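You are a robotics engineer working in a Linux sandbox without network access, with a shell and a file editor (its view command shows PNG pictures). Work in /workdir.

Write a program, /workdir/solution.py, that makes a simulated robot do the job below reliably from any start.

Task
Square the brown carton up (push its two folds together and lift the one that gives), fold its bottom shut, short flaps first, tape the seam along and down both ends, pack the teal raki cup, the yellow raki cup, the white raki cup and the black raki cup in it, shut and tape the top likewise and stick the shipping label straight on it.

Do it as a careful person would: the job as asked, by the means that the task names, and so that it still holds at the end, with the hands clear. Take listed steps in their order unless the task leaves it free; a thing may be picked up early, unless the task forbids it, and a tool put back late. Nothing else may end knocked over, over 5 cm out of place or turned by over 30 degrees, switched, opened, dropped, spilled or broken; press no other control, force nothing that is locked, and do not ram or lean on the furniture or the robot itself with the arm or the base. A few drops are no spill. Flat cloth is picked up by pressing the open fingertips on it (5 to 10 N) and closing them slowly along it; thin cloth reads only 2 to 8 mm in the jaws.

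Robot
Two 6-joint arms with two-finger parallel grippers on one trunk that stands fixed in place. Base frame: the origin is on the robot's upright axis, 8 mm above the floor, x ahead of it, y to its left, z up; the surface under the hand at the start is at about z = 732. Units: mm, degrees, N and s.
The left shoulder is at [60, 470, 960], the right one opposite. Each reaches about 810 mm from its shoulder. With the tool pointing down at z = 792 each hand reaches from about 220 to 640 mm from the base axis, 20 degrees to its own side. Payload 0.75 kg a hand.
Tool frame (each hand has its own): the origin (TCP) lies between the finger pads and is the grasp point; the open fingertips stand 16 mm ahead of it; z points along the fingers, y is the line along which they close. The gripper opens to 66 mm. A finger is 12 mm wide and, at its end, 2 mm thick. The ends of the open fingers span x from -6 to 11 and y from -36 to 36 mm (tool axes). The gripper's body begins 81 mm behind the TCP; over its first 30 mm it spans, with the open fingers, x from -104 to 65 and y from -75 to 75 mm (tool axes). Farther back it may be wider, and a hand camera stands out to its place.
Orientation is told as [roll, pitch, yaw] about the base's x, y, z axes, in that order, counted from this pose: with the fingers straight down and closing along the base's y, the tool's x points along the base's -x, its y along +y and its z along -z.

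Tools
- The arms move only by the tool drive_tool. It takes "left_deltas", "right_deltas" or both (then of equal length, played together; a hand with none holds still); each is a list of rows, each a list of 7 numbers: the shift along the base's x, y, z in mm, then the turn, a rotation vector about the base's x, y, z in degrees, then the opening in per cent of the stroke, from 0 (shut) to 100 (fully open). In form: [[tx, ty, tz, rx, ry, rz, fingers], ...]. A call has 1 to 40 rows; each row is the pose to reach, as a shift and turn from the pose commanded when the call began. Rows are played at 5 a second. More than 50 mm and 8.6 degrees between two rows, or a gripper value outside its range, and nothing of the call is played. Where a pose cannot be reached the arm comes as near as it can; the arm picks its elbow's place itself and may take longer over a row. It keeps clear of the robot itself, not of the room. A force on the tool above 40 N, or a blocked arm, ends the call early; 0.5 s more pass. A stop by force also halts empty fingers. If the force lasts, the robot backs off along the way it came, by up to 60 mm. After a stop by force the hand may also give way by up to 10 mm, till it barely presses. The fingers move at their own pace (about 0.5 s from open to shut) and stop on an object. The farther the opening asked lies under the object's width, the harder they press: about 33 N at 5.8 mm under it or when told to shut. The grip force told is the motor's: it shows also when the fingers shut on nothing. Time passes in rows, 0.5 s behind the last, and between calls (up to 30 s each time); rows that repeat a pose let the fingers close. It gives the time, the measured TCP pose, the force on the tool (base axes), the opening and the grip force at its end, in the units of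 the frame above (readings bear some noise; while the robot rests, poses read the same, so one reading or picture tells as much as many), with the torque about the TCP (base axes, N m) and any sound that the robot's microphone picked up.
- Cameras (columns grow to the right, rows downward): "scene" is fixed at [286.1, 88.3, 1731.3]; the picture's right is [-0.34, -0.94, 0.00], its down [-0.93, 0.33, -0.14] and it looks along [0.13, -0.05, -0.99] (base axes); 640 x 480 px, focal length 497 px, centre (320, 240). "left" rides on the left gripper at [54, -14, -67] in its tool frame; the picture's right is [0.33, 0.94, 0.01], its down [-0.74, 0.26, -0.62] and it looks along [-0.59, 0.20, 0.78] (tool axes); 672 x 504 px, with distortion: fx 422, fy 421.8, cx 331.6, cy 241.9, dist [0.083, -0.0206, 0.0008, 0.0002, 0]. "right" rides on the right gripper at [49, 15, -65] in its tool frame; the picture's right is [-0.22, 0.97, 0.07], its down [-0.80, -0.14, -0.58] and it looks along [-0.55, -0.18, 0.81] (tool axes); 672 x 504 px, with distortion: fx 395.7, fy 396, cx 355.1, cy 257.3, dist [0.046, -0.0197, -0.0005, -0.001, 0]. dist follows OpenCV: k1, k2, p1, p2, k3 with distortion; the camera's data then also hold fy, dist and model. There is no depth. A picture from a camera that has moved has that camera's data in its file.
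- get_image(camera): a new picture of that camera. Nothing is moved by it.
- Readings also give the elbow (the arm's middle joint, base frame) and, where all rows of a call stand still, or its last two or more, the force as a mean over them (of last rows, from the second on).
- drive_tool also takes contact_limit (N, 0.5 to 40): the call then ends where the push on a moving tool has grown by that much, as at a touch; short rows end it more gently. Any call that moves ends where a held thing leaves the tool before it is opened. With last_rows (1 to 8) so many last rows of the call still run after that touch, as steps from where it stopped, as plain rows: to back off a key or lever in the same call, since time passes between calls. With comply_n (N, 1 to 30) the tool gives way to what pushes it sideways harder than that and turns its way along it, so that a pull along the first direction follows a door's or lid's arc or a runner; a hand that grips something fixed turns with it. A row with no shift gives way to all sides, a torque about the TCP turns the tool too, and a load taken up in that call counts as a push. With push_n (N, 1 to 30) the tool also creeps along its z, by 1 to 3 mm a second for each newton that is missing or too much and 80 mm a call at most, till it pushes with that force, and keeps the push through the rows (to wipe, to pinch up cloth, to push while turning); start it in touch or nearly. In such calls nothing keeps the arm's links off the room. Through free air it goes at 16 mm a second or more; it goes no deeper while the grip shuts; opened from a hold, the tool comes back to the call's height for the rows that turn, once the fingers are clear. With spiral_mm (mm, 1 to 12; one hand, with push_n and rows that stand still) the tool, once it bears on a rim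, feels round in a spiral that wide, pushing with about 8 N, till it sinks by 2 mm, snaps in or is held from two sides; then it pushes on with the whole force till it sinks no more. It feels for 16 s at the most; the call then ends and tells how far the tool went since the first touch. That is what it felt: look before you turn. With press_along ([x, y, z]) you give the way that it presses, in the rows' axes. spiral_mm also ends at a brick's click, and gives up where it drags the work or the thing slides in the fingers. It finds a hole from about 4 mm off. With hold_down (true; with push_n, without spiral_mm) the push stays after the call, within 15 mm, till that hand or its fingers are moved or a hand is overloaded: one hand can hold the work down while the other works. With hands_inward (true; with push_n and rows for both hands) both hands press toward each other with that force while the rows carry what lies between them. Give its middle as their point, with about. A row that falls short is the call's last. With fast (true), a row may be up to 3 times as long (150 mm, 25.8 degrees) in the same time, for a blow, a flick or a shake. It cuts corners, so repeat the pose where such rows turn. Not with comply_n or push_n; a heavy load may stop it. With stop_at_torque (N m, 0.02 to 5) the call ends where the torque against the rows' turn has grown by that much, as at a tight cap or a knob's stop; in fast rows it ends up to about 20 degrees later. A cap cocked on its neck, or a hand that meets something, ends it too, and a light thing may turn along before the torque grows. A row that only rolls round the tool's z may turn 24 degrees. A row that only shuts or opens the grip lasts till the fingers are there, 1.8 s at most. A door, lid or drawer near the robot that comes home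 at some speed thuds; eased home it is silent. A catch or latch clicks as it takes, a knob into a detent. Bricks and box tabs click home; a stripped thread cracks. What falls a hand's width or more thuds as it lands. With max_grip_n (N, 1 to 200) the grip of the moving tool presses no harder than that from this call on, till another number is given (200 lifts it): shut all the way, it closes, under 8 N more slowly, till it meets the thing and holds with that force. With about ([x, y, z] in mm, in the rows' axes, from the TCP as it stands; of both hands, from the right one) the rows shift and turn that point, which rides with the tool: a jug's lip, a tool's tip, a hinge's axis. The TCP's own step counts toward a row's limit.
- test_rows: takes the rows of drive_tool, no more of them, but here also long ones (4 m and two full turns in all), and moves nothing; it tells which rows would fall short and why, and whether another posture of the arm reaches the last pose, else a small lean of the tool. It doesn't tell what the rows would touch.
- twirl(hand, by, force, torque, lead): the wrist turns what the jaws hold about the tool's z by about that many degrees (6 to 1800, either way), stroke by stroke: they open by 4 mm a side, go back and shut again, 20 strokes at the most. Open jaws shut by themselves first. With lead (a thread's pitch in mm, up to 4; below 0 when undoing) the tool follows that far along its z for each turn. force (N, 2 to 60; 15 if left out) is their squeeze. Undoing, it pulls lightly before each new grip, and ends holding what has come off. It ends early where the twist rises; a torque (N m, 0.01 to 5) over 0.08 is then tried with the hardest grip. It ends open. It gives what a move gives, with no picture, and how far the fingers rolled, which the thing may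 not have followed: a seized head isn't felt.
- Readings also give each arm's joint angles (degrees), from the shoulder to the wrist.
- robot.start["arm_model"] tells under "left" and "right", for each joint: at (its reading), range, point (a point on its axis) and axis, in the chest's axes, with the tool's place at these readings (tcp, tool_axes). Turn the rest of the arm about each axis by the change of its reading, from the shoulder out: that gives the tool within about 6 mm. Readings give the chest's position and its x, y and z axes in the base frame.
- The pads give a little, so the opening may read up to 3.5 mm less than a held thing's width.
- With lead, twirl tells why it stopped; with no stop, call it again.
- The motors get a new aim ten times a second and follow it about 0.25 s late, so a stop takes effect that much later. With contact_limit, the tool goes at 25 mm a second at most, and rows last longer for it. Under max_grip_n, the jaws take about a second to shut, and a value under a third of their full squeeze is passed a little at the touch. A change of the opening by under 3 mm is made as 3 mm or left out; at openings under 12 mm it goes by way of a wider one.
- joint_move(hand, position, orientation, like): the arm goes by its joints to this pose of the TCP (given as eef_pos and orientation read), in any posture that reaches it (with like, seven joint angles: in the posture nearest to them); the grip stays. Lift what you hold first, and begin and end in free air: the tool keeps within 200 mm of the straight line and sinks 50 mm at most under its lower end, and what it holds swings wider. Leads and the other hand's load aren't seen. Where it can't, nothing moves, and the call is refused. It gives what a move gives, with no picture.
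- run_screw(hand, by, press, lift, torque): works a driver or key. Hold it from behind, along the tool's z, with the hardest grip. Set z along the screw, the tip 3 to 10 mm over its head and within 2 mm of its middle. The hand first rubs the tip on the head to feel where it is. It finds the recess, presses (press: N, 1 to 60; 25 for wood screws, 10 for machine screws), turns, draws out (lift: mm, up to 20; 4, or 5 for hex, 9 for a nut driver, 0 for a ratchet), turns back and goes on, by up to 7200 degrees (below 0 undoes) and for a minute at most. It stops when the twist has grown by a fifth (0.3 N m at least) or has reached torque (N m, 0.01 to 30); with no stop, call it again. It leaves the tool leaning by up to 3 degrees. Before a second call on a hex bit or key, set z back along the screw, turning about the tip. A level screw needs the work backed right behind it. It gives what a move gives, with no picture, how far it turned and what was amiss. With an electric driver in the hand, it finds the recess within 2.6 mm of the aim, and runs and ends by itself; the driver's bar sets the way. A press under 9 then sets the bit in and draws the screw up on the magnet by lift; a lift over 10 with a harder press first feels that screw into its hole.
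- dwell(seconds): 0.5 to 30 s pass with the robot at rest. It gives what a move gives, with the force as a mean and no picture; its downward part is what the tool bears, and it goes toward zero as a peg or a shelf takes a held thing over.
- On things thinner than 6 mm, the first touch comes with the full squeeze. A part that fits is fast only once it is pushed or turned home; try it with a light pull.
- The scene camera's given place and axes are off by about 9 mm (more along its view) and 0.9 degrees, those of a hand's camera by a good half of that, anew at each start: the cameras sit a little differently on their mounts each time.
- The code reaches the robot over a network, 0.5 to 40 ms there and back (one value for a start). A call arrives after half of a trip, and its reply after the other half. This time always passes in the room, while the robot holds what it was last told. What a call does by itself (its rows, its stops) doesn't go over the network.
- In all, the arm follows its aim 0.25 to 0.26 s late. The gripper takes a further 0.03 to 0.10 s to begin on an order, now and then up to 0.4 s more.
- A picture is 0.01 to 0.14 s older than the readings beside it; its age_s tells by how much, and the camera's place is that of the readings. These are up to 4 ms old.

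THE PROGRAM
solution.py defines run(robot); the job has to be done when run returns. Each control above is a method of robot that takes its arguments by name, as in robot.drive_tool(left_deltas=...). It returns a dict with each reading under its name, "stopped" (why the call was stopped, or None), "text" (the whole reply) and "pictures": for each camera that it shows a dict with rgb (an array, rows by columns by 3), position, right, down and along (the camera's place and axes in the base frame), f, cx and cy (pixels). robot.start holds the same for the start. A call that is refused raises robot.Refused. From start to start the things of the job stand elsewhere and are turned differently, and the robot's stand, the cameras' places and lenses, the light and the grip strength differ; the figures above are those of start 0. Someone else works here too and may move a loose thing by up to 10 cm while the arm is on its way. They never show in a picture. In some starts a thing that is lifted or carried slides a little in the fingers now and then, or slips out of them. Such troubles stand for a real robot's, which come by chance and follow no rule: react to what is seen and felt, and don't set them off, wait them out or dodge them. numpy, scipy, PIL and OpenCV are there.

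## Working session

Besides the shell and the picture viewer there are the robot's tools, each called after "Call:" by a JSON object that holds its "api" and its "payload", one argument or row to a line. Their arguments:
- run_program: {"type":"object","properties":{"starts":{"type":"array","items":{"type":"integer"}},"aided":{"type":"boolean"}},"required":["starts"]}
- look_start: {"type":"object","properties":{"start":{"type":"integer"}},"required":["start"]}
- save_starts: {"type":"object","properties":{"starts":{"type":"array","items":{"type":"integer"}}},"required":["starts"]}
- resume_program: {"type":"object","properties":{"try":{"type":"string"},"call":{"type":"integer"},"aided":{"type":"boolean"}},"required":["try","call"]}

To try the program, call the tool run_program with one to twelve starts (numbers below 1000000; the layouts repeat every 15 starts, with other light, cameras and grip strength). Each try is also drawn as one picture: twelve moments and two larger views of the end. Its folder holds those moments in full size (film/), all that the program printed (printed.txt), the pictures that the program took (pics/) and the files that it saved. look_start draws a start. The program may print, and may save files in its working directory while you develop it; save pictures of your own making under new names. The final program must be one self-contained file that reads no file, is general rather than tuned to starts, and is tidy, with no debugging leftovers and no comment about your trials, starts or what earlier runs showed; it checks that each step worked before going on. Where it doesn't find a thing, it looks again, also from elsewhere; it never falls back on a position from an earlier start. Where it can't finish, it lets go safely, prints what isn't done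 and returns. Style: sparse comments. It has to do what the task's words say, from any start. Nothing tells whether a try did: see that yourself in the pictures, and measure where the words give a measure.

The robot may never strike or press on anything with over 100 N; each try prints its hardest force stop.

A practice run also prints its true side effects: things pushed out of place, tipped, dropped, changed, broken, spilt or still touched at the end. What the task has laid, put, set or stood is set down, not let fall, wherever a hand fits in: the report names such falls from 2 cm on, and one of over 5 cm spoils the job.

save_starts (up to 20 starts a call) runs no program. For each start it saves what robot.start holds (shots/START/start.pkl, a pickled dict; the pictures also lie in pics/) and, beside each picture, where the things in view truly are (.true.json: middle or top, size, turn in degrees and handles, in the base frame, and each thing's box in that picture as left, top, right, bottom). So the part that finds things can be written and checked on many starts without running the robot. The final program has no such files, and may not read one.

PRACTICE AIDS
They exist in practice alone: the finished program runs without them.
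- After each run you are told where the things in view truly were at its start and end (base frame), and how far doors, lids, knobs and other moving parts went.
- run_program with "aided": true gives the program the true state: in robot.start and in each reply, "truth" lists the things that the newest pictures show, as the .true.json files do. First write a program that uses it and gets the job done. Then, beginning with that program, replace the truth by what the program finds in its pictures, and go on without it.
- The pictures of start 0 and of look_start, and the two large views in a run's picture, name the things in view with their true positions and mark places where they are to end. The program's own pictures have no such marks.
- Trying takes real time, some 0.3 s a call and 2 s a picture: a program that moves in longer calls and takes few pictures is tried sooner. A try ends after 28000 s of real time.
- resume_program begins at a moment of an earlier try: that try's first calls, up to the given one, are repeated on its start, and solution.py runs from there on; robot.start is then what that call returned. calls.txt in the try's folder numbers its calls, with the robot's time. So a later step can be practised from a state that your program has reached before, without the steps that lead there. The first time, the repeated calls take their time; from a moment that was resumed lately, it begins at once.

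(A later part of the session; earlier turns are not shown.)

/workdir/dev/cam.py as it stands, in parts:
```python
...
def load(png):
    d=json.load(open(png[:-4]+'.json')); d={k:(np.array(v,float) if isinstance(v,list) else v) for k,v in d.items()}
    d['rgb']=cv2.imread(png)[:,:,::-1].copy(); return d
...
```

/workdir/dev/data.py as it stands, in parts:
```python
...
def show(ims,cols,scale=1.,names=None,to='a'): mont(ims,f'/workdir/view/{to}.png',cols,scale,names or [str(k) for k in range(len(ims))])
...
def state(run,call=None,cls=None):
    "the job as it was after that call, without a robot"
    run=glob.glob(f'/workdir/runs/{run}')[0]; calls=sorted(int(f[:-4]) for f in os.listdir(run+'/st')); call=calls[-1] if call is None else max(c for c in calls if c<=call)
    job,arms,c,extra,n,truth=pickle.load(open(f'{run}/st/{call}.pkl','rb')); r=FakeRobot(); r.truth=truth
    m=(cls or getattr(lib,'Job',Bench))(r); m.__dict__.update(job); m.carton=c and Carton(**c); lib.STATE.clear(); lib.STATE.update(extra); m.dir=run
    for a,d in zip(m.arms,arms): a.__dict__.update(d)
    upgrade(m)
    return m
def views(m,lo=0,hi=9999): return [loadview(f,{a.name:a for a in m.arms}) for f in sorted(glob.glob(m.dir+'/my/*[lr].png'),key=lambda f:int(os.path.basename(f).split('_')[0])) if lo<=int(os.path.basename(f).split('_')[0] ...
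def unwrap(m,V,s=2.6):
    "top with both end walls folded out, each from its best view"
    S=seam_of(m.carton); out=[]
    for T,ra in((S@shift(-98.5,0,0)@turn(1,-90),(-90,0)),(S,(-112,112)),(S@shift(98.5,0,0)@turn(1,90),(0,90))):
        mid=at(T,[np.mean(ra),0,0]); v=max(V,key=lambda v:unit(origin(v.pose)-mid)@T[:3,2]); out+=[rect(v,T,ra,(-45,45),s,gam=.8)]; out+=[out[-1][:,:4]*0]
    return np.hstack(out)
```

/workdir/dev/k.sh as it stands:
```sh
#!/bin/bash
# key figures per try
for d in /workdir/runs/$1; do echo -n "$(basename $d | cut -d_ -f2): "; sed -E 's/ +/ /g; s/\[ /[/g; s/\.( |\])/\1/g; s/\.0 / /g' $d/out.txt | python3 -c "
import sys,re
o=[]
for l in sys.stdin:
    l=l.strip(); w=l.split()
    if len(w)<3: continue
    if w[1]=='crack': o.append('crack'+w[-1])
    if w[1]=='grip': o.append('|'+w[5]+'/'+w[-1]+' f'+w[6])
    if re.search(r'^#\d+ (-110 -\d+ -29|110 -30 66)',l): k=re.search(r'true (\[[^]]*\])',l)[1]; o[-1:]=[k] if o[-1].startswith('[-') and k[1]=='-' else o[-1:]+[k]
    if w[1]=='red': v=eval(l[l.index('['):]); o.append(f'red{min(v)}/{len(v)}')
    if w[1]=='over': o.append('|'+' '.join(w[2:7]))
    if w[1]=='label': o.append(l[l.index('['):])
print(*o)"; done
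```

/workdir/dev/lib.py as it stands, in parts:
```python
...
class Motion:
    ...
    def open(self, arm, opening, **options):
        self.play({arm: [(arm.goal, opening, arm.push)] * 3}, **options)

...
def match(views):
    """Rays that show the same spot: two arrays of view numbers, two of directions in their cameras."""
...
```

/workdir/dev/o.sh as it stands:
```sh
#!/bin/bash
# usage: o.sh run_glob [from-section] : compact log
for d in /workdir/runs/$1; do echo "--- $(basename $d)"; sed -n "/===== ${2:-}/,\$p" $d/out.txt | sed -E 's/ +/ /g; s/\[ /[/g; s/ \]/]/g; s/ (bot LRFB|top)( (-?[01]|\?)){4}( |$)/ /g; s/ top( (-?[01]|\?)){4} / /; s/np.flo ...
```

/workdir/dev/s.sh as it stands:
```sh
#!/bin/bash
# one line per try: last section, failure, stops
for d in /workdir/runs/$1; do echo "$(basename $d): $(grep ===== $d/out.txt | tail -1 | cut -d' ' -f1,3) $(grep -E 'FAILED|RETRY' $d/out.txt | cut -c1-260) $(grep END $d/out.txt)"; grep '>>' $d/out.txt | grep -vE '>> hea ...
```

Call:
{"api": "run_program", "payload": {
  "starts": [60,62,65,71,73],
  "aided": true
}}

```text
start 60: the program ran to its end; ended at 1997 s after 853 calls; force stops 0; side effects: none; picture: runs/098_start60/film.png
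truly, at the start (base frame, mm): brown carton middle [459.0, 319.0, 734.0], turned -112.0 degrees; teal raki cup middle [612.0, 187.0, 757.0], turned 126.0 degrees; brown carton inside top [422.0, 334.0, 805.0], turned -112.0 degrees; yellow raki cup middle [536.0, -60.0, 757.0], turned 58.0 degrees; white raki cup middle [313.0, -170.0, 757.0], turned 67.0 degrees; black raki cup middle [346.0, 64.0, 757.0], turned 167.0 degrees; shipping label middle [425.0, -184.0, 807.0], turned -102.0 degrees; brown carton left wall middle [469.0, 342.0, 740.0], turned to 2.0 degrees (shut 90.0, open 0.0); brown carton left bottom flap middle [397.0, 371.0, 740.0], turned to 0.0 degrees (shut 90.0, open 0.0); brown carton front bottom flap middle [384.0, 349.0, 734.0], turned to 0.0 degrees (shut 90.0, open 0.0); brown carton left top flap middle [540.0, 313.0, 740.0], turned to 0.0 degrees (shut 90.0, open 0.0); brown carton front top flap middle [535.0, 288.0, 734.0], turned to 0.0 degrees (shut 90.0, open 0.0); red tape gun middle [480.0, 525.0, 761.0], turned 58.0 degrees; label feeder middle [451.0, -189.0, 769.0], turned -102.0 degrees; brown carton back wall middle [406.0, 189.0, 742.0], turned to 178.0 degrees (shut 90.0, open 0.0); brown carton back bottom flap middle [331.0, 220.0, 742.0], turned to 0.0 degrees (shut 90.0, open 0.0)
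truly, at the end (base frame, mm): brown carton middle [474.0, 28.0, 779.0], turned -133.0 degrees; shipping label middle [442.0, 63.0, 827.0], turned -43.0 degrees; red tape gun middle [480.0, 524.0, 761.0], turned 58.0 degrees; blue t-shirt middle [509.0, -494.0, 758.0], its own corners (two of the hem, then the upper outer ends) [[454.0, -517.0, 737.0], [479.0, -471.0, 734.0], [519.0, -527.0, 733.0], [506.0, -348.0, 739.0]], the middle of its top edge [548.0, -455.0, 734.0], 20% lying open; clay leaf middle [453.0, 741.0, 760.0], turned -45.0 degrees; loop handle middle [491.0, 769.0, 770.0], turned -30.0 degrees; slate slab middle [426.0, 798.0, 744.0], turned -89.0 degrees; clay rosette middle [348.0, 838.0, 760.0], turned -89.0 degrees
truly, parts that move: brown carton left wall turns from 90 (shut) to 0 (open) degrees: 2 at the start, 2 to 135 on the way, 89.3 at the end; brown carton left bottom flap turns from 90 (shut) to 0 (open) degrees: 0 at the start, 0 to 106.4 on the way, 89.7 at the end; brown carton front bottom flap turns from 90 (shut) to 0 (open) degrees: 0 at the start, 0 to 90.3 on the way, 90 at the end; brown carton left top flap turns from 90 (shut) to 0 (open) degrees: 0 at the start, 0 to 104.8 on the way, 89.9 at the end; brown carton front top flap turns from 90 (shut) to 0 (open) degrees: 0 at the start, -10.5 to 90.3 on the way, 90.3 at the end; brown carton back wall turns from 90 (shut) to 0 (open) degrees: 178 at the start, 45 to 178 on the way, 90.7 at the end; brown carton back bottom flap turns from 90 (shut) to 0 (open) degrees: 0 at the start, -10.5 to 90.3 on the way, 90 at the end; brown carton right wall turns from 90 (shut) to 0 (open) degrees: 2 at the start, 2 to 135 on the way, 89.3 at the end

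start 62: the program ran to its end; ended at 1555 s after 653 calls; force stops 0; side effects: none; picture: runs/098_start62/film.png
truly, at the start (base frame, mm): teal raki cup middle [293.0, -21.0, 759.0], turned 92.0 degrees; brown carton inside top [313.0, 206.0, 807.0], turned -17.0 degrees; yellow raki cup middle [289.0, 56.0, 759.0], turned -7.0 degrees; white raki cup middle [538.0, -15.0, 759.0], turned -163.0 degrees; black raki cup middle [279.0, -201.0, 759.0], turned -142.0 degrees; shipping label middle [467.0, -158.0, 809.0], turned -69.0 degrees; label feeder middle [491.0, -148.0, 771.0], turned -69.0 degrees; brown carton back bottom flap middle [435.0, 126.0, 744.0], turned to 0.0 degrees (shut 90.0, open 0.0); brown carton back wall middle [459.0, 204.0, 744.0], turned to 178.0 degrees (shut 90.0, open 0.0); brown carton front bottom flap middle [301.0, 166.0, 735.0], turned to -0.0 degrees (shut 90.0, open 0.0); brown carton left bottom flap middle [278.0, 177.0, 742.0], turned to 0.0 degrees (shut 90.0, open 0.0); brown carton left wall middle [301.0, 252.0, 742.0], turned to 2.0 degrees (shut 90.0, open 0.0); brown carton back top flap middle [482.0, 282.0, 744.0], turned to 0.0 degrees (shut 90.0, open 0.0); brown carton front top flap middle [348.0, 322.0, 735.0], turned to -0.0 degrees (shut 90.0, open 0.0); brown carton left top flap middle [323.0, 326.0, 742.0], turned to 0.0 degrees (shut 90.0, open 0.0); red tape gun middle [444.0, 459.0, 763.0], turned -43.0 degrees
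truly, at the end (base frame, mm): brown carton middle [354.0, 156.0, 850.0], turned -130.0 degrees; teal raki cup middle [391.0, -274.0, 759.0], turned 65.0 degrees; brown carton inside top [409.0, 110.0, 890.0], turned -130.0 degrees; yellow raki cup middle [324.0, -278.0, 759.0], turned -36.0 degrees; white raki cup middle [603.0, -259.0, 759.0], turned 172.0 degrees; black raki cup middle [279.0, -201.0, 759.0], turned -142.0 degrees; shipping label middle [467.0, -158.0, 809.0], turned -69.0 degrees; blue t-shirt middle [401.0, -504.0, 760.0], its own corners (two of the hem, then the upper outer ends) [[345.0, -524.0, 739.0], [373.0, -479.0, 735.0], [408.0, -538.0, 735.0], [408.0, -359.0, 741.0]], the middle of its top edge [443.0, -469.0, 735.0], 20% lying open; red tape gun middle [448.0, 613.0, 763.0], turned -7.0 degrees; clay rosette middle [350.0, 761.0, 762.0], turned -125.0 degrees; clay leaf middle [426.0, 765.0, 763.0], turned -139.0 degrees; brown carton left bottom flap middle [448.0, 156.0, 892.0], turned to 89.9 degrees (shut 90.0, open 0.0); brown carton front bottom flap middle [381.0, 133.0, 896.0], turned to 90.3 degrees (shut 90.0, open 0.0); slate slab middle [410.0, 790.0, 746.0], turned -93.0 degrees; clay leaf middle [412.0, 829.0, 763.0], turned -93.0 degrees; loop handle middle [489.0, 806.0, 773.0], turned 1.0 degrees
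truly, parts that move: brown carton back bottom flap turns from 90 (shut) to 0 (open) degrees: 0 at the start, -7.1 to 90.3 on the way, 90.3 at the end; brown carton back wall turns from 90 (shut) to 0 (open) degrees: 178 at the start, 45 to 178 on the way, 90.2 at the end; brown carton front bottom flap turns from 90 (shut) to 0 (open) degrees: -0 at the start, -1.3 to 90.3 on the way, 90.3 at the end; brown carton left bottom flap turns from 90 (shut) to 0 (open) degrees: 0 at the start, 0 to 103.8 on the way, 89.9 at the end; brown carton left wall turns from 90 (shut) to 0 (open) degrees: 2 at the start, 2 to 135 on the way, 89.8 at the end; brown carton back top flap turns from 90 (shut) to 0 (open) degrees: 0 at the start, 0 to 2 on the way, 0.9 at the end; brown carton front top flap turns from 90 (shut) to 0 (open) degrees: -0 at the start, -1.1 to 2.2 on the way, 1.1 at the end; brown carton left top flap turns from 90 (shut) to 0 (open) degrees: 0 at the start, 0 to 0.5 on the way, 0.4 at the end

start 65: the program ran to its end; ended at 2133 s after 968 calls; force stops 0; side effects: none; picture: runs/098_start65/film.png
truly, at the start (base frame, mm): teal raki cup middle [298.0, -161.0, 764.0], turned 113.0 degrees; brown carton inside top [340.0, -22.0, 812.0], turned 21.0 degrees; yellow raki cup middle [400.0, -148.0, 764.0], turned -28.0 degrees; white raki cup middle [349.0, -213.0, 764.0], turned 1.0 degrees; black raki cup middle [569.0, -76.0, 764.0], turned 83.0 degrees; shipping label middle [517.0, -218.0, 814.0], turned -75.0 degrees; label feeder middle [542.0, -211.0, 776.0], turned -75.0 degrees; brown carton left top flap middle [274.0, 78.0, 746.0], turned to 0.0 degrees (shut 90.0, open 0.0); brown carton front top flap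 middle [296.0, 91.0, 740.0], turned to -0.0 degrees (shut 90.0, open 0.0); brown carton left wall middle [302.0, 6.0, 746.0], turned to 2.0 degrees (shut 90.0, open 0.0); brown carton back top flap middle [427.0, 141.0, 749.0], turned to 0.0 degrees (shut 90.0, open 0.0); brown carton back wall middle [456.0, 65.0, 749.0], turned to 178.0 degrees (shut 90.0, open 0.0); brown carton left bottom flap middle [330.0, -67.0, 746.0], turned to 0.0 degrees (shut 90.0, open 0.0); brown carton front bottom flap middle [355.0, -61.0, 740.0], turned to -0.0 degrees (shut 90.0, open 0.0); brown carton back bottom flap middle [485.0, -11.0, 749.0], turned to 0.0 degrees (shut 90.0, open 0.0); red tape gun middle [395.0, 367.0, 767.0], turned -32.0 degrees
truly, at the end (base frame, mm): brown carton middle [475.0, 28.0, 786.0], turned -134.0 degrees; shipping label middle [444.0, 60.0, 833.0], turned -44.0 degrees; clay leaf middle [325.0, 668.0, 767.0], turned -85.0 degrees; clay rosette middle [247.0, 661.0, 767.0], turned -85.0 degrees; loop handle middle [404.0, 675.0, 779.0], turned 5.0 degrees; red tape gun middle [392.0, 368.0, 767.0], turned -33.0 degrees; blue t-shirt middle [499.0, -577.0, 765.0], its own corners (two of the hem, then the upper outer ends) [[446.0, -605.0, 744.0], [467.0, -556.0, 740.0], [511.0, -610.0, 739.0], [485.0, -432.0, 745.0]], the middle of its top edge [535.0, -536.0, 740.0], 20% lying open; slate slab middle [322.0, 706.0, 751.0], turned -85.0 degrees
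truly, parts that move: brown carton left top flap turns from 90 (shut) to 0 (open) degrees: 0 at the start, 0 to 104.1 on the way, 89.9 at the end; brown carton front top flap turns from 90 (shut) to 0 (open) degrees: -0 at the start, -11.8 to 90.3 on the way, 90.3 at the end; brown carton left wall turns from 90 (shut) to 0 (open) degrees: 2 at the start, 2 to 135 on the way, 89.7 at the end; brown carton back top flap turns from 90 (shut) to 0 (open) degrees: 0 at the start, -15.8 to 90.3 on the way, 90.2 at the end; brown carton back wall turns from 90 (shut) to 0 (open) degrees: 178 at the start, 45 to 178 on the way, 90.3 at the end; brown carton left bottom flap turns from 90 (shut) to 0 (open) degrees: 0 at the start, 0 to 103.8 on the way, 89.7 at the end; brown carton front bottom flap turns from 90 (shut) to 0 (open) degrees: -0 at the start, -0 to 90.3 on the way, 90 at the end; brown carton back bottom flap turns from 90 (shut) to 0 (open) degrees: 0 at the start, -12.7 to 90.3 on the way, 90 at the end

start 71: the program ran to its end; ended at 1992 s after 876 calls; force stops 0; side effects: none; picture: runs/098_start71/film.png
truly, at the start (base frame, mm): brown carton middle [459.0, 250.0, 747.0], turned -61.0 degrees; teal raki cup middle [561.0, -29.0, 770.0], turned -171.0 degrees; brown carton inside top [424.0, 231.0, 818.0], turned -61.0 degrees; yellow raki cup middle [312.0, 23.0, 770.0], turned -32.0 degrees; white raki cup middle [291.0, -247.0, 770.0], turned -114.0 degrees; black raki cup middle [327.0, -100.0, 770.0], turned -91.0 degrees; shipping label middle [521.0, -149.0, 820.0], turned -108.0 degrees; brown carton left bottom flap middle [379.0, 234.0, 753.0], turned to 0.0 degrees (shut 90.0, open 0.0); brown carton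 front bottom flap middle [388.0, 210.0, 747.0], turned to 0.0 degrees (shut 90.0, open 0.0); brown carton left wall middle [446.0, 272.0, 753.0], turned to 2.0 degrees (shut 90.0, open 0.0); brown carton back bottom flap middle [456.0, 88.0, 756.0], turned to 0.0 degrees (shut 90.0, open 0.0); brown carton back wall middle [527.0, 128.0, 756.0], turned to 178.0 degrees (shut 90.0, open 0.0); brown carton right bottom flap middle [472.0, 68.0, 749.0], turned to -0.0 degrees (shut 90.0, open 0.0); brown carton left top flap middle [514.0, 310.0, 753.0], turned to 0.0 degrees (shut 90.0, open 0.0); label feeder middle [546.0, -158.0, 782.0], turned -108.0 degrees; brown carton front top flap middle [530.0, 290.0, 747.0], turned to 0.0 degrees (shut 90.0, open 0.0)
truly, at the end (base frame, mm): brown carton middle [475.0, 30.0, 792.0], turned -132.0 degrees; shipping label middle [443.0, 63.0, 840.0], turned -41.0 degrees; clay rosette middle [340.0, 671.0, 775.0], turned -90.0 degrees; blue t-shirt middle [474.0, -583.0, 771.0], its own corners (two of the hem, then the upper outer ends) [[419.0, -605.0, 751.0], [445.0, -559.0, 747.0], [483.0, -616.0, 746.0], [473.0, -437.0, 752.0]], the middle of its top edge [514.0, -545.0, 747.0], 20% lying open; clay leaf middle [415.0, 671.0, 774.0], turned -90.0 degrees; red tape gun middle [503.0, 446.0, 774.0], turned -12.0 degrees; slate slab middle [415.0, 710.0, 758.0], turned -90.0 degrees
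truly, parts that move: brown carton left bottom flap turns from 90 (shut) to 0 (open) degrees: 0 at the start, 0 to 106.6 on the way, 89.7 at the end; brown carton front bottom flap turns from 90 (shut) to 0 (open) degrees: 0 at the start, 0 to 90.3 on the way, 90 at the end; brown carton left wall turns from 90 (shut) to 0 (open) degrees: 2 at the start, 2 to 135 on the way, 89.8 at the end; brown carton back bottom flap turns from 90 (shut) to 0 (open) degrees: 0 at the start, -11.1 to 90.3 on the way, 90 at the end; brown carton back wall turns from 90 (shut) to 0 (open) degrees: 178 at the start, 45 to 178 on the way, 90.2 at the end; brown carton right bottom flap turns from 90 (shut) to 0 (open) degrees: -0 at the start, -0.1 to 108.3 on the way, 89.7 at the end; brown carton left top flap turns from 90 (shut) to 0 (open) degrees: 0 at the start, 0 to 106.4 on the way, 89.9 at the end; brown carton front top flap turns from 90 (shut) to 0 (open) degrees: 0 at the start, -10.7 to 90.3 on the way, 90.3 at the end

start 73: the program ran to its end; ended at 1422 s after 634 calls; force stops 0; side effects: none; picture: runs/098_start73/film.png
truly, at the start (base frame, mm): teal raki cup middle [433.0, -301.0, 770.0], turned 134.0 degrees; brown carton inside top [437.0, 274.0, 818.0], turned -79.0 degrees; yellow raki cup middle [517.0, 2.0, 770.0], turned -104.0 degrees; white raki cup middle [355.0, -33.0, 770.0], turned -45.0 degrees; black raki cup middle [342.0, 139.0, 770.0], turned 177.0 degrees; shipping label middle [603.0, -181.0, 820.0], turned -103.0 degrees; brown carton back bottom flap middle [423.0, 129.0, 755.0], turned to 0.0 degrees (shut 90.0, open 0.0); brown carton front bottom flap middle [396.0, 266.0, 746.0], turned to -0.0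 degrees (shut 90.0, open 0.0); brown carton left bottom flap middle [395.0, 292.0, 752.0], turned to 0.0 degrees (shut 90.0, open 0.0); blue t-shirt middle [554.0, -578.0, 771.0], its own corners (two of the hem, then the upper outer ends) [[500.0, -602.0, 750.0], [525.0, -555.0, 746.0], [564.0, -611.0, 745.0], [550.0, -432.0, 751.0]], the middle of its top edge [593.0, -539.0, 746.0], 20% lying open; brown carton back wall middle [503.0, 145.0, 755.0], turned to 178.0 degrees (shut 90.0, open 0.0); brown carton left wall middle [471.0, 307.0, 752.0], turned to 2.0 degrees (shut 90.0, open 0.0); brown carton back top flap middle [582.0, 161.0, 755.0], turned to 0.0 degrees (shut 90.0, open 0.0); folded orange t-shirt middle [503.0, -974.0, 775.0], turned -88.0 degrees; brown carton left top flap middle [547.0, 322.0, 752.0], turned to 0.0 degrees (shut 90.0, open 0.0); brown carton front top flap middle [555.0, 298.0, 746.0], turned to -0.0 degrees (shut 90.0, open 0.0)
truly, at the end (base frame, mm): brown carton middle [425.0, -16.0, 792.0], turned -104.0 degrees; teal raki cup middle [393.0, 27.0, 777.0], turned 109.0 degrees; brown carton inside top [355.0, 2.0, 752.0], turned -104.0 degrees; yellow raki cup middle [501.0, -162.0, 770.0], turned 178.0 degrees; white raki cup middle [401.0, -203.0, 770.0], turned -47.0 degrees; black raki cup middle [401.0, 501.0, 770.0], turned -121.0 degrees; shipping label middle [603.0, -181.0, 820.0], turned -103.0 degrees; clay rosette middle [448.0, 676.0, 774.0], turned -74.0 degrees; blue t-shirt middle [554.0, -578.0, 771.0], its own corners (two of the hem, then the upper outer ends) [[500.0, -602.0, 750.0], [525.0, -555.0, 746.0], [564.0, -611.0, 745.0], [550.0, -432.0, 751.0]], the middle of its top edge [593.0, -539.0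, 746.0], 20% lying open; clay rosette middle [426.0, 749.0, 774.0], turned -74.0 degrees; red tape gun middle [545.0, 561.0, 773.0], turned -18.0 degrees; clay leaf middle [521.0, 698.0, 775.0], turned -74.0 degrees; slate slab middle [510.0, 734.0, 758.0], turned -74.0 degrees; clay leaf middle [500.0, 771.0, 775.0], turned -74.0 degrees; loop handle middle [595.0, 720.0, 785.0], turned 16.0 degrees
truly, parts that move: brown carton back bottom flap turns from 90 (shut) to 0 (open) degrees: 0 at the start, -9.4 to 90.3 on the way, 90.2 at the end; brown carton front bottom flap turns from 90 (shut) to 0 (open) degrees: -0 at the start, -0 to 90.3 on the way, 90.2 at the end; brown carton left bottom flap turns from 90 (shut) to 0 (open) degrees: 0 at the start, 0 to 104.7 on the way, 89.9 at the end; brown carton back wall turns from 90 (shut) to 0 (open) degrees: 178 at the start, 45 to 178 on the way, 90.3 at the end; brown carton left wall turns from 90 (shut) to 0 (open) degrees: 2 at the start, 2 to 135 on the way, 89.7 at the end; brown carton back top flap turns from 90 (shut) to 0 (open) degrees: 0 at the start, -6.1 to 0.9 on the way, -2.9 at the end; brown carton left top flap turns from 90 (shut) to 0 (open) degrees: 0 at the start, 0 to 0.5 on the way, 0.4 at the end; brown carton front top flap turns from 90 (shut) to 0 (open) degrees: -0 at the start, -8.2 to 2.1 on the way, -5.1 at the end
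```

```bash
cd /workdir; dev/s.sh '098_*'; dev/k.sh '098_*'
```

```text
098_start60: #851 rest  #853 END t 1996.8 cpu 114
098_start62: #345 tape #418 RETRY the tape does not lie all along the seam ['tape2091']
#477 RETRY the tape does not stick ['tape2072']
#579 RETRY the tape does not lie all along the seam ['tape2091']
#637 RETRY the tape does not stick ['tape2072']
#653 FAILED the tape does not stick #653 END t 1555.3 cpu 97
098_start65: #966 rest  #968 END t 2133.3 cpu 115
098_start71: #874 rest  #876 END t 1992.2 cpu 107
098_start73: #518 yellow #526 RETRY the right hand has no room to work ['pack1688', 'close_in1421', '<lambda>1688', 'cup_way1662', 'reach500', 'choose394']
#560 RETRY the right hand has no room to work ['pack1688', 'close_in1421', '<lambda>1688', 'cup_way1662', 'reach500', 'choose394']
#593 RETRY the right hand has no room to work ['pack1688', 'close_in1421', '<lambda>1688', 'cup_way1662', 'reach500', 'choose394']
#624 RETRY the right hand has no room to work ['pack1688', 'close_in1421', '<lambda>1688', 'cup_way1662', 'reach500', 'choose394']
#634 FAILED the right hand has no room to work #634 END t 1421.7 cpu 96
start60: crack24.6 |p46.5/p48.0 f1.89 [-111 -2 -39] [112 -1 -37] red108/17 |p46.6/p48.5 f2.07 [-109 -3 -39] [112 1 -40] red111/17 |-0.6 1.1 0.1 fit 0.72 [3.9 -24.2 0 ] -0.1 0.75 [3.3 -24.3 0 ] -0.4 0.76
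start62: crack23.6 |p32.7/p34.2 f1.76 [-110 -2 -43] [112 -0 -49] red98/1 |p32.3/p34.5 f1.84 [-110 2 -19] |p33.5/p34.5 f1.76 [-110 -6 -36] [112 -5 -49] red102/3 |p32.9/p34.2 f1.75 [-112 -1 -24]
start65: crack24.9 |p46.5/p47.7 f2.02 [-110 -2 -41] [111 -14 -38] red106/17 |p47.3/p47.8 f2.07 [-110 -5 -41] [111 1 -40] red109/17 |-2.2 1.4 -0 fit 0.86 [1.9 -25.8 0 ] -0.5 0.73 [1.8 -25.9 0 ] -0.5 0.74
start71: crack25.4 |p47.3/p48.6 f1.91 [-111 -1 -42] [112 -3 -39] red112/17 |p47.3/p48.0 f1.9 [-110 -1 -42] [113 -2 -43] red109/17 |0.8 -1 0.3 fit 0.86 [2.9 -25.5 0 ] 1.3 0.71 [3.1 -25.5 0 ] 1.3 0.71
start73: crack25.4 |p47.2/p47.8 f1.49 [-110 -4 -42] [112 -2 -44] red108/17
```

```bash
cd /workdir && dev/o.sh '098_start62' tape | cut -c1-200 | sed -n 1,34p; echo; dev/o.sh '098_start73' teal | cut -c1-200 | head -14
```

```text
--- 098_start62
#345 ===== tape t 787.6
#351 spot gun 1 [342 601 760][0 0 -9] 0.3 [1.4 0.3 -0.2 0.5]
#353 grasp tape gun left 21.8
#365 grip x46 y-2 z-0 p32.7 1.76 x45 y-3 z-3 p34.2
#373 carton [404 89 847][0 0 -130] 87 [48 87 48 87] 0.96 off[1.8 -4.6 0 -0 0.1 0.2] true 90 [49.5 86.8 49.5 86.8]
#379 pressed wall 90 90 90 bot LRFB 90 90 90 90 [349 144 850][-90 0 -131] R e[1 -1 0] F[-2 -2 16] w38
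#380 -122 -39 -29 [-123 1 -41] true [-124 1 -40] lean-30 F [0 5 -5] [401 94 -131 90 90]
(rip) #381 -110 -39 -29 [-102 -5 -39] true [-110 -2 -43] lean-27 F [-2 -9 -3] [401 95 -131 90 90]
(snap, rip) #382 -88 12 -20 [-82 1 6] true [-73 3 13] lean-24 F [-0 -4 5] [401 95 -131 90 90]
#385 side wall 90 90 90 bot LRFB 90 90 90 90 [349 145 850][-90 0 -131] R e[1 -1 0] F[-1 0 17] w0
(rip, rip, rip) #387 >> heard: rip, rip, rip, rip
(rip, rip, rip) #389 >> heard: rip, rip
#389 110 -30 66 [104 0 -34] true [112 -0 -49] lean60 F [2 4 -3] [401 95 -130 90 90]
#390 110 -32 60 [103 -2 -33] true [112 -1 -47] lean54 F [6 2 -5] [401 95 -130 90 90]
#391 110 -32 55 [102 -0 -34] true [113 -1 -48] lean48 F [4 1 -5] [401 95 -130 90 90]
#392 110 -32 50 [100 0 -34] true [113 -1 -45] lean44 F [5 1 -4] [401 95 -130 90 90]
(snap) #393 110 -32 45 [100 0 -33] true [114 2 -44] lean39 F [5 2 -5] [401 95 -130 90 90]
#394 170 60 30 [168 2 60] true [183 2 55] lean24 F [-0 0 -4] [401 95 -130 90 90]
#401 laid 0 [-1.5 -1 0.3]
#418 carton [402 93 847][0 0 -130] 88 [90 90 90 90] 0.97 off[2 -1.8 0.1 0 -0 0.4] true 90 [90 90 90.3 90]
#418 red [98]
#418 RETRY the tape does not lie all along the seam ['tape2091']
#436 carton [402 92 847][0 0 -130] 87 [48 87 48 87] 0.9 off[1.7 -2.2 0.1 -0 0 0.6] true 90 [90 90 90.3 90]
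#440 spot gun 1 [345 603 760][0 0 -10] 0.28 [1.2 0.5 -0.2 0.4]
#442 grasp tape gun left 21.8
#453 grip x45 y-1 z-1 p32.3 1.84 x46 y-3 z-4 p34.5
#461 carton [401 88 847][0 0 -129] 85 [48 87 48 87] 0.92 off[0.2 -7.1 0 -0.1 0.1 0.9] true 90 [90 90 90.3 90]
#467 pressed wall 90 ? 90 bot LRFB 90 90 90 90 [351 148 850][-90 0 -131] R e[-1 0 0] F[-2 -2 15] w38
#468 -122 -39 -29 [-123 4 -40] true [-132 8 -39] lean-29 F [0 7 -6] [402 98 -131 90 90]
#469 -110 -39 -29 [-96 -5 -37] true [-110 -0 -39] lean-28 F [-2 -9 -2] [403 98 -131 90 90]
#470 -110 -36 -29 [-96 -4 -32] true [-110 -0 -34] lean-27 F [-2 0 -4] [403 98 -131 90 90]
#471 -110 -33 -29 [-95 -3 -34] true [-110 1 -37] lean-28 F [-3 2 -5] [403 98 -131 90 90]
#472 -110 -30 -29 [-96 -2 -31] true [-111 -1 -34] lean-27 F [-3 3 -6] [403 98 -131 90 90]

--- 098_start73
#488 ===== teal t 1143.0
#493 spot teal 1 [437 -301 745][0 0 0] 0.28 [4.9 0.7 0.5 0]
#495 grasp teal cup right 5.0
#500 close in 0.97
#506 spot teal 1 None 0 None
#506 packed [-34 30] true [-35 30 -15] 0 109.0
#518 inside [390.8 21.3 777.5] [0 0 1] 0.54 true [392 26 778] 0 109.0
#518 ===== yellow t 1192.9
#523 spot yellow 1 [511 -161 745][0 0 0] 0.37 [1.6 0.2 0.5 0]
#525 grasp yellow cup right 3.9
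#526 RETRY the right hand has no room to work ['pack1688', 'close_in1421', '<lambda>1688', 'cup_way1662', 'reach500', 'choose394']
#552 carton [354 0 793][0 0 -104] 90 [0 0 0 0] 0.89 off[0 0.4 0.1 0 -0 0.1] true 90 [-2.9 -0 -5.1 0.4]
#557 spot yellow 1 [506 -161 745][0 0 0] 0.38 [5.4 -0.1 0.5 0]
```

```bash
cd /workdir && ./p <<'E'
ims=[]
for c in (417,578):
    m=state('098_start62',c+1); V=views(m,c-16,c+1); ims.append(unwrap(m,V))
m=state('098_start65'); 
import re
L=[int(l.split()[0][1:]) for l in open(m.dir+'/out.txt') if ' red ' in l]
m=state('098_start65',L[0]); ims.append(unwrap(m,views(m,L[0]-16,L[0])))
show(ims,1,1.)
E
```

```text
(no output)
```

View /workdir/view/a.png

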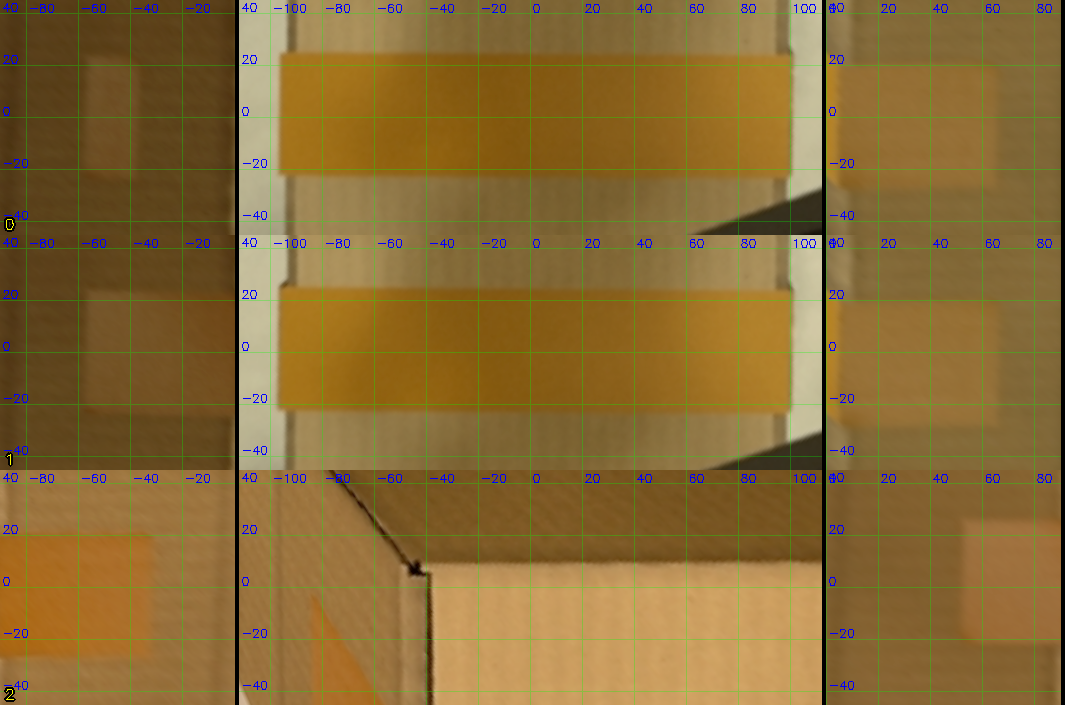

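```bash
cd /workdir && for d in runs/09[5-8]_*; do echo "-- $(basename $d) $(grep -m1 -h 'left_gripper_force' $d/calls.txt)"; grep -E ' grip | -122 -39 -29| -110 -39 -29| -88 12 -20' $d/out.txt | sed -E 's/ +/ /g; s/\[ /[/g; s/\.( |\])/\1/g; s/^#[0-9]+ //; s/ \[[0-9 -]*\]$//; s/^-?[0-9]+ -?[0-9]+ -?[0-9]+ //; s/true //; s/grip x.*p([0-9.]+)$/p\1/' | paste - - - - | head -2; done; python - <<'E'
import json,glob
for d in sorted(glob.glob('/workdir/runs/09[5-8]_*')):
    o=[]
    for f in sorted(glob.glob(d+'/my/*l.json')):
        s=json.load(open(f))['state']
        if 19<s['left_width']<24: o.append((s['left_gripper_force'],s['left_width']))
    print(d[-11:],o[:3])
E
```

```text
-- 095_start49 
p67.1	p68.6	p63.5	p35.0
p46.4			
-- 095_start51 
p73.1	p73.8	p74.7	p66.7
p68.5			
-- 095_start52 
p47.5	p47.2	p44.5	p46.2
-- 095_start53 
p74.4	p74.8	p74.8	p48.9
p75.2	p74.5	p56.7	
-- 096_start54 
p35.5	[-122 1 -40] [-122 2 -39] lean-29 F [-0 6 -5]	p46.3	[-120 1 -41] [-120 0 -38] lean-29 F [-0 5 -4]
-- 096_start55 
p51.8	[-123 -1 -40] [-134 -0 -38] lean-29 F [0 2 -5]	p48.9	[-122 0 -41] [-124 -1 -37] lean-30 F [-0 3 -4]
-- 096_start56 
-- 096_start59 
p48.6	[-121 0 -40] [-120 -2 -39] lean-30 F [1 4 -4]	p47.9	[-123 0 -40] [-122 -2 -39] lean-30 F [-1 5 -4]
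-- 097_start32 
-- 098_start60 
p48.0	[-122 1 -40] [-123 2 -39] lean-30 F [-0 4 -3]	p48.5	[-123 -0 -41] [-123 1 -41] lean-29 F [0 4 -4]
-- 098_start62 
p34.2	[-123 1 -41] [-124 1 -40] lean-30 F [0 5 -5]	p34.5	[-123 4 -40] [-132 8 -39] lean-29 F [0 7 -6]
p34.5	[-121 2 -41] [-128 -2 -41] lean-30 F [-1 5 -6]	p34.2	[-122 3 -40] [-129 2 -38] lean-30 F [-2 5 -6]
-- 098_start65 
p47.7	[-122 0 -40] [-120 2 -39] lean-29 F [0 4 -5]	p47.8	[-121 -0 -41] [-120 -1 -39] lean-29 F [0 4 -4]
-- 098_start71 
p48.6	[-122 0 -41] [-122 0 -41] lean-30 F [-1 5 -6]	p48.0	[-122 2 -41] [-123 -0 -42] lean-29 F [-0 4 -4]
-- 098_start73 
p47.8	[-121 1 -40] [-119 0 -40] lean-29 F [1 4 -4]		
095_start49 [(23.4, 21.6), (24.1, 21.6), (0.1, 21.6)]
095_start51 [(0.0, 21.6), (31.1, 21.6), (0.1, 22.1)]
095_start52 [(0.1, 22.1), (27.3, 21.8), (29.1, 21.8)]
095_start53 [(28.0, 21.8), (0.0, 22.1), (28.0, 21.8)]
096_start54 [(0.0, 22.2), (27.8, 21.8), (0.1, 21.4)]
096_start55 [(0.1, 22.4), (33.0, 21.8), (0.0, 22.1)]
096_start56 []
096_start59 [(0.0, 21.6), (32.9, 21.6), (0.0, 21.9)]
097_start32 []
098_start60 [(0.0, 22.0), (32.7, 21.7), (0.1, 21.8)]
098_start62 [(0.0, 21.8), (22.3, 21.8), (22.4, 21.8)]
098_start65 [(0.0, 21.5), (32.1, 21.8), (0.0, 22.0)]
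098_start71 [(0.1, 21.8), (33.2, 21.8), (0.1, 22.2)]
098_start73 [(0.1, 22.4), (28.0, 21.6)]
```

```bash
cd /workdir && cat src/20_arm.py | sed -n 1,151p
```

```text
# -------------------------------------------------------------------- arms

UPPER_ARM = vec(59.55, 0, 300)
FOREARM = 300.0
HAND = 199.8
STROKE = 66.0
TIP = vec(1.5, 0, 16)
LIMITS = np.array([[-175, 175], [-104, 70], [14, 178], [-175, 175], [-105, 126], [-175, 175]])
# The soft joints: degrees lost to friction, then per N m: more friction, own weight, load.
LAG = vec(0.26, 0.2, 0.25, 0.16, 0.15, 0.33)
RUB = vec(0.1, 0.078, 0.058, 0.1, 0.1, 0.1)
SAG = vec(0, 0.158, 0.155, 0.62, 0.3, 1.0)
GIVE = vec(1.1, 0.2, 0.22, 0.8, 0.45, 1.5)
# Shapes as balls (x, y, z, radius).
FINGER_SHAPE = np.array([[1.5, 2, 10, 6], [1.5, 4, -2, 9], [1.5, 7, -16, 13], [-10, 12, -38, 16], [13, 12, -38, 16]])
HAND_SHAPE = np.array([[x, y, -78, 18] for x in (-13, 15) for y in (-60, -30, 0, 30, 60)] + [
    [-50, 0, -125, 25], [-94, 0, -115, 32], [0, -15, -115, 35], [0, 15, -115, 35], [0, 0, -160, 40], [0, 0, -200, 45]])
FOREARM_SHAPE = np.array([[0, 0, z, 42] for z in range(0, 300, 50)])

Leg = namedtuple("Leg", "arm poses opening pushes")


def pointing(point, head, pitch, roll=0):
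    """The hand with its fingertips at point; without roll, they stand side by side."""
    return shift(point) @ turn(2, head) @ turn(1, 90 + pitch) @ turn(2, roll) @ shift(-TIP)


def camera_place(picture):
    return frame(picture["position"], picture["along"], np.array(picture["right"]))


class Arm:
    """One arm's kinematics. Joint angles are the motors', poses are the true ones."""

    def __init__(self, name, start):
        self.name = name
        self.sign = -1 if name == "left" else 1
        self.shoulder = np.add(start["chest position"], start["arm_model"][name]["point"][1])
        self.offsets = np.zeros(6)
        self.base_error = np.zeros(3)
        self.camera_error = np.zeros(6)
        self.white = vec(200, 200, 200)
        self.hold(None)
        self.read(start)
        self.mount = inv(self.told) @ camera_place(start["pictures"][name])
        self.opening = self.width
        self.halt()

    def read(self, reply):
        name = self.name
        self.told = shift(reply[name + "_eef_pos"])
        turned = Rotation.from_euler("xyz", reply[name + "_orientation"], degrees=True)
        self.told[:3, :3] = turned.as_matrix() @ np.diag([-1, 1, -1])
        angles = np.delete(reply[name + "_joint angles"], 2)
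        self.q = self.solve(self.told, np.sign(angles[4])) if abs(angles[4]) > 3 else angles
        self.width = reply[name + "_width"]
        self.force = np.array(reply[name + "_ft_force"])

    def hold(self, name, grip=np.eye(4), balls=(), weight=0, middle=(0, 0, 0)):
        """Notes what the hand holds; the grip, the balls of its shape and its middle are in the thing's frame."""
        balls = np.reshape(balls, (-1, 4))
        self.held, self.grip = name, grip
        self.held_shape = np.c_[at(inv(grip), balls[:, :3]), balls[:, 3]]
        self.load = (weight, at(inv(grip), middle))

    def halt(self):
        """The arm is now told to stay about where it is."""
        self.goal, self.sense, self.push = self.q, np.zeros(6), np.zeros(6)
        self.aim = self.command(self.q, self.sense, self.push)
        self.anchored = False

    def links(self, q):
        upper = shift(self.shoulder) @ turn(2, self.sign * q[..., 0]) @ turn(1, q[..., 1])
        fore = upper @ shift(UPPER_ARM) @ turn(1, q[..., 2])
        wrist = fore @ shift(0, 0, FOREARM) @ turn(2, self.sign * q[..., 3])
        tool = wrist @ turn(1, q[..., 4]) @ turn(2, self.sign * q[..., 5]) @ shift(0, 0, HAND)
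        return upper, fore, wrist, tool

    def solve(self, T, bent):
        """The ideal arm's joint angles for a pose, with the wrist bent one way (1) or the other (-1)."""
        w = at(T, [0, 0, -HAND]) - self.shoulder
        a, b = norm(UPPER_ARM), FOREARM
        d = np.clip(norm(w), 50, a + b - 1e-3)
        waist, lean = atan2(w[..., 1], w[..., 0]), atan2(norm(w[..., :2]), w[..., 2])
        upper = lean - np.degrees(np.arccos((a * a + d * d - b * b) / (2 * a * d))) - atan2(*UPPER_ARM[::2])
        fore = lean + np.degrees(np.arccos((b * b + d * d - a * a) / (2 * b * d)))
        M = turn(1, -fore) @ turn(2, -waist) @ T
        roll, twist = atan2(bent * M[..., 1, 2], bent * M[..., 0, 2]), atan2(bent * M[..., 2, 1], -bent * M[..., 2, 0])
        bend = bent * atan2(norm(M[..., :2, 2]), M[..., 2, 2])
        return vec(self.sign * waist, upper, fore - upper, self.sign * roll, bend, self.sign * twist)

    def fk(self, q):
        return shift(self.base_error) @ self.links(q + self.offsets)[3]

    def camera(self, q, mount):
        return self.fk(q) @ nudged(mount, self.camera_error)

    def ik(self, T, bent=None):
        bent = bent or np.sign(self.goal[4] + self.offsets[4])
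        return self.solve(shift(-self.base_error) @ T, bent) - self.offsets

    @staticmethod
    def margin(q):
        """Degrees left to the nearest joint stop, to the stretched elbow or to the straight wrist."""
        return np.minimum(np.minimum(q - LIMITS[:, 0], LIMITS[:, 1] - q).min(-1), np.abs(q[..., 4]) - 5)

    def shape(self, q, opening):
        """The middles and radii of balls that make up the forearm, the hand and what it holds."""
        _, fore, _, tool = self.links(q + self.offsets)
        finger = FINGER_SHAPE + [0, opening / 2, 0, 0]
        hand = np.vstack([finger, finger * [1, -1, 1, 1], [54, 14 * self.sign, -75, 20], HAND_SHAPE, self.held_shape])
        middles = np.concatenate([at(tool, hand[:, :3]), at(fore, FOREARM_SHAPE[:, :3])], -2)
        return middles + self.base_error, np.r_[hand[:, 3], FOREARM_SHAPE[:, 3]]

    def command(self, q, sense, push):
        """The pose to ask for so that the joints come to q and the tool exerts push (N, N mm)."""
        upper, fore, wrist, tool = self.links(q)
        s = self.sign
        axes = np.array([s * Z, upper[:3, 1], upper[:3, 1], s * fore[:3, 2], wrist[:3, 1], s * tool[:3, 2]])
        pivots = np.array([origin(T) for T in (upper, upper, fore, wrist, wrist, wrist)])

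        def torque(point, force, last=5):
            return (np.cross(point - pivots, force) * axes).sum(1) * (np.arange(6) <= last) / 1000

        weight = (torque(at(upper, [21, 0, 228]), -7.8 * Z, 1) + torque(at(fore, [0, 0, 187]), -7.2 * Z, 2)
                  + torque(at(tool, [-10, 0, -95]), -7.8 * Z))
        load = torque(origin(tool), push[:3]) + axes @ push[3:] / 1000
        load += torque(at(tool, self.load[1]), self.load[0] * Z)
        return self.links(q - SAG * weight + GIVE * load + (LAG + RUB * np.abs(load - weight)) * sense)[3]

    def strength(self, direction):
        """The hardest push that way which the arm does not take for being blocked."""
        slack, taut = [origin(self.command(self.goal, self.sense, np.r_[f * direction, 0, 0, 0])) for f in (0, 10)]
        return 10 * 57 / norm(taut - slack)

    def to(self, poses, opening=None, push=(0, 0, 0)):
        """A leg for Motion.move through the poses, with the fingers the way round that they are now."""
        poses = np.reshape(poses, (-1, 4, 4))
        if poses[0, :3, 0] @ self.target[:3, 0] < 0:
            poses = poses @ turn(2, 180)
        pushes = np.zeros((len(poses), 6))
        pushes[:, :np.shape(push)[-1]] = push
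        return Leg(self, poses, self.opening if opening is None else opening, pushes)

    @property
    def pose(self):
        return self.fk(self.q)

    @property
    def target(self):
        return self.fk(self.goal)
```

```bash
cd /workdir && cat > dev/t.sh <<'E'
#!/bin/bash
# roller figures per taping
for d in /workdir/runs/$1; do python3 - $d <<'P'
import sys,re
o=[];heard=''
for l in open(sys.argv[1]+'/out.txt'):
    l=re.sub(r'\.0? ',' ',re.sub(r' +',' ',l)).replace('[ ','[').replace('.]',']'); w=l.split()
    if len(w)<3: continue
    if w[1]=='grip': o.append([w[-1]]); heard=''
    if 'heard' in l and 'snap' in l: heard='SNAP'
    k=re.match(r'#\d+ (-?\d+) (-?\d+) (-?\d+) (\[.*?\]) true (\[.*?\]) lean(\S+)',l)
    if k and (k[1] in('-110','-88') or k[3]=='66' or heard): o[-1].append(f'{heard}{k[4]}>{k[5]}' if k[2]!='-32' else f'cut{k[3]}'); heard=''
    if w[1]=='red': o[-1].append('red'+str(eval(l[l.index('['):])[:6]).replace(',',''))
for r in o:
    if len(r)>1: print(sys.argv[1][-2:],*(r if len(r)<9 else r[:3]+['..']+r[-2:]))
P
done
E
chmod +x dev/t.sh; dev/t.sh '09[0-8]_*'
```

```text
t1 p47.0 [-107 -3 -45]>[-110 -0 -50] SNAP[-103 -4 -14]>[-110 -3 -21] .. SNAP[107 -1 -41]>[112 -4 -49] SNAP[106 -1 -37]>[115 -3 -42]
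32 p34.9 [-104 -3 -38]>[-112 4 -49] [-102 -2 -37]>[-111 5 -48] .. [109 -0 -34]>[111 3 -48] cut45
49 p67.1 [-104 -4 -38]>[-112 6 -53] [-102 -3 -36]>[-112 6 -52] [-100 -2 -34]>[-113 9 -52] [-100 -2 -33]>[-110 9 -49] [-100 -2 -30]>[-110 9 -46] [-100 -2 -27]>[-110 9 -43] [-100 -2 -24]>[-110 10 -41]
49 p68.6 [-103 -3 -39]>[-110 4 -43] [-80 1 3]>[-68 6 13] [105 -1 -33]>[113 -4 -46] cut45 red[127 127 125 111 106 105]
49 p63.5 [-104 -4 -39]>[-110 -8 -41] [-79 0 6]>[-70 -6 13]
49 p46.4 [-103 -4 -38]>[-110 -7 -43] [-80 2 5]>[-68 -0 14] SNAP[108 -1 -33]>[113 8 -51] cut45 red[115 115 114 105 105 105]
51 p73.1 [-109 -2 -40]>[-112 3 -52] [-106 -2 -37]>[-111 4 -50] .. cut45 red[127 125 124 112 109 110]
51 p73.8 [-108 -2 -39]>[-111 -3 -42] [-79 0 7]>[-68 -4 13]
51 p74.7 [-107 -2 -39]>[-110 1 -44] [-78 -0 8]>[-65 -2 13]
51 p66.7 [-104 -2 -40]>[-109 -2 -39] [-77 -0 7]>[-74 -2 12]
51 p68.5 [-105 -3 -39]>[-109 -4 -39] [-78 0 7]>[-74 -2 13]
52 p47.5 [-107 -3 -40]>[-110 1 -41] [-82 0 7]>[-74 -1 12] [88 -0 -32]>[112 -14 -35] cut30 red[121 121 120 110 106 100]
52 p47.2 [-108 -3 -39]>[-111 -9 -42] [-83 0 6]>[-74 -7 13] [90 -1 -33]>[111 -7 -31] SNAP[173 -0 59]>[203 -6 59] red[128 125 125 111 108 100]
52 p44.5 [-106 -5 -39]>[-112 -11 -40] [-82 1 7]>[-79 -5 13] [108 -1 -33]>[113 -4 -37] cut40 red[129 128 127 107 107 107]
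52 p46.2 [-107 -3 -40]>[-110 -6 -40] [-81 1 7]>[-75 -1 14] [107 -1 -33]>[113 -1 -37] cut40 red[111 109 110 110 108 108]
53 p74.4 [-106 -1 -39]>[-111 6 -46] [-80 1 6]>[-65 0 12]
53 p74.8 [-105 -2 -41]>[-111 -4 -41] [-82 0 6]>[-79 -7 13]
53 p74.8 [-105 -1 -39]>[-110 -4 -39] [-81 1 6]>[-76 -4 13]
53 p48.9 [-104 -2 -39]>[-111 1 -39] [-82 1 7]>[-79 1 13] [110 -0 -34]>[112 -15 -40] cut40 red[131 130 128 108 110 110]
53 p75.2 [-105 -2 -39]>[-110 -7 -42] [-79 1 6]>[-67 -4 13]
53 p74.5 [-104 -3 -38]>[-110 -7 -39] [-79 1 5]>[-70 -5 13]
53 p56.7 [-105 -2 -38]>[-110 -4 -39] [-79 1 7]>[-73 -4 13] [110 -2 -33]>[112 -5 -39] cut45 red[128 124 122 110 110 110]
54 p35.5 [-104 -5 -37]>[-110 -3 -40] [-82 1 8]>[-78 1 13] [110 -1 -33]>[112 -2 -40] cut40 red[128 128 126 107 105 106]
54 p46.3 [-106 -3 -39]>[-111 -4 -43] [-80 2 6]>[-69 -5 13] [109 -1 -34]>[112 -4 -43] cut45 red[117 115 114 111 109 110]
55 p51.8 [-97 -5 -40]>[-111 -4 -39] [-80 0 7]>[-84 -3 13] [114 -0 -36]>[112 -18 -45] cut45 red[128 127 127 120 117 117]
55 p48.9 [-104 -4 -41]>[-110 -3 -40] [-79 2 6]>[-77 -2 12] [109 -1 -35]>[114 -4 -43] cut45 red[123 119 115 115 112 110]
59 p48.6 [-106 -3 -38]>[-110 -5 -41] [-80 0 8]>[-74 -6 14] [110 -1 -33]>[112 -13 -38] cut40 red[123 121 122 106 106 107]
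59 p47.9 [-106 -4 -39]>[-110 -7 -40] [-81 0 8]>[-75 -4 13] [109 -1 -34]>[112 -2 -40] cut45 red[118 114 113 109 109 108]
60 p48.0 [-105 -4 -38]>[-111 -2 -39] [-81 0 8]>[-78 -1 13] [109 -1 -33]>[112 -1 -37] cut40 red[124 124 124 108 108 109]
60 p48.5 [-106 -5 -38]>[-109 -3 -39] [-81 1 8]>[-77 -1 13] [109 -1 -34]>[112 1 -40] cut40 red[114 113 112 112 111 111]
62 p34.2 [-102 -5 -39]>[-110 -2 -43] SNAP[-82 1 6]>[-73 3 13] [104 0 -34]>[112 -0 -49] cut45 red[98]
62 p34.5 [-96 -5 -37]>[-110 -0 -39] [-96 -4 -32]>[-110 -0 -34] .. [-95 -2 -20]>[-111 1 -23] [-95 -2 -17]>[-110 2 -19]
62 p34.5 [-97 -4 -38]>[-111 -7 -41] [-96 -3 -33]>[-110 -6 -36] [-81 2 5]>[-80 1 13] [109 -1 -33]>[112 -5 -49] cut45 red[108 104 102]
62 p34.2 [-97 -5 -38]>[-111 -3 -41] [-96 -4 -32]>[-111 -3 -36] .. [-95 -3 -23]>[-111 -3 -28] [-94 -1 -19]>[-112 -1 -24]
65 p47.7 [-106 -3 -39]>[-110 -2 -41] [-82 -0 6]>[-75 -5 13] [107 -2 -33]>[111 -14 -38] cut40 red[125 123 121 107 106 107]
65 p47.8 [-106 -3 -39]>[-110 -5 -41] [-80 1 6]>[-70 -4 13] [108 -1 -34]>[111 1 -40] cut40 red[115 114 113 109 109 109]
71 p48.6 [-106 -4 -39]>[-111 -1 -42] [-82 -0 8]>[-74 -3 14] [109 -1 -35]>[112 -3 -39] cut40 red[121 122 119 115 115 112]
71 p48.0 [-105 -3 -39]>[-110 -1 -42] [-82 1 8]>[-74 -1 13] [109 -1 -35]>[113 -2 -43] cut40 red[111 112 110 114 110 109]
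73 p47.8 [-106 -4 -38]>[-110 -4 -42] [-81 1 8]>[-71 -3 13] [110 -0 -34]>[112 -2 -44] cut40 red[127 128 126 108 109 109]
```

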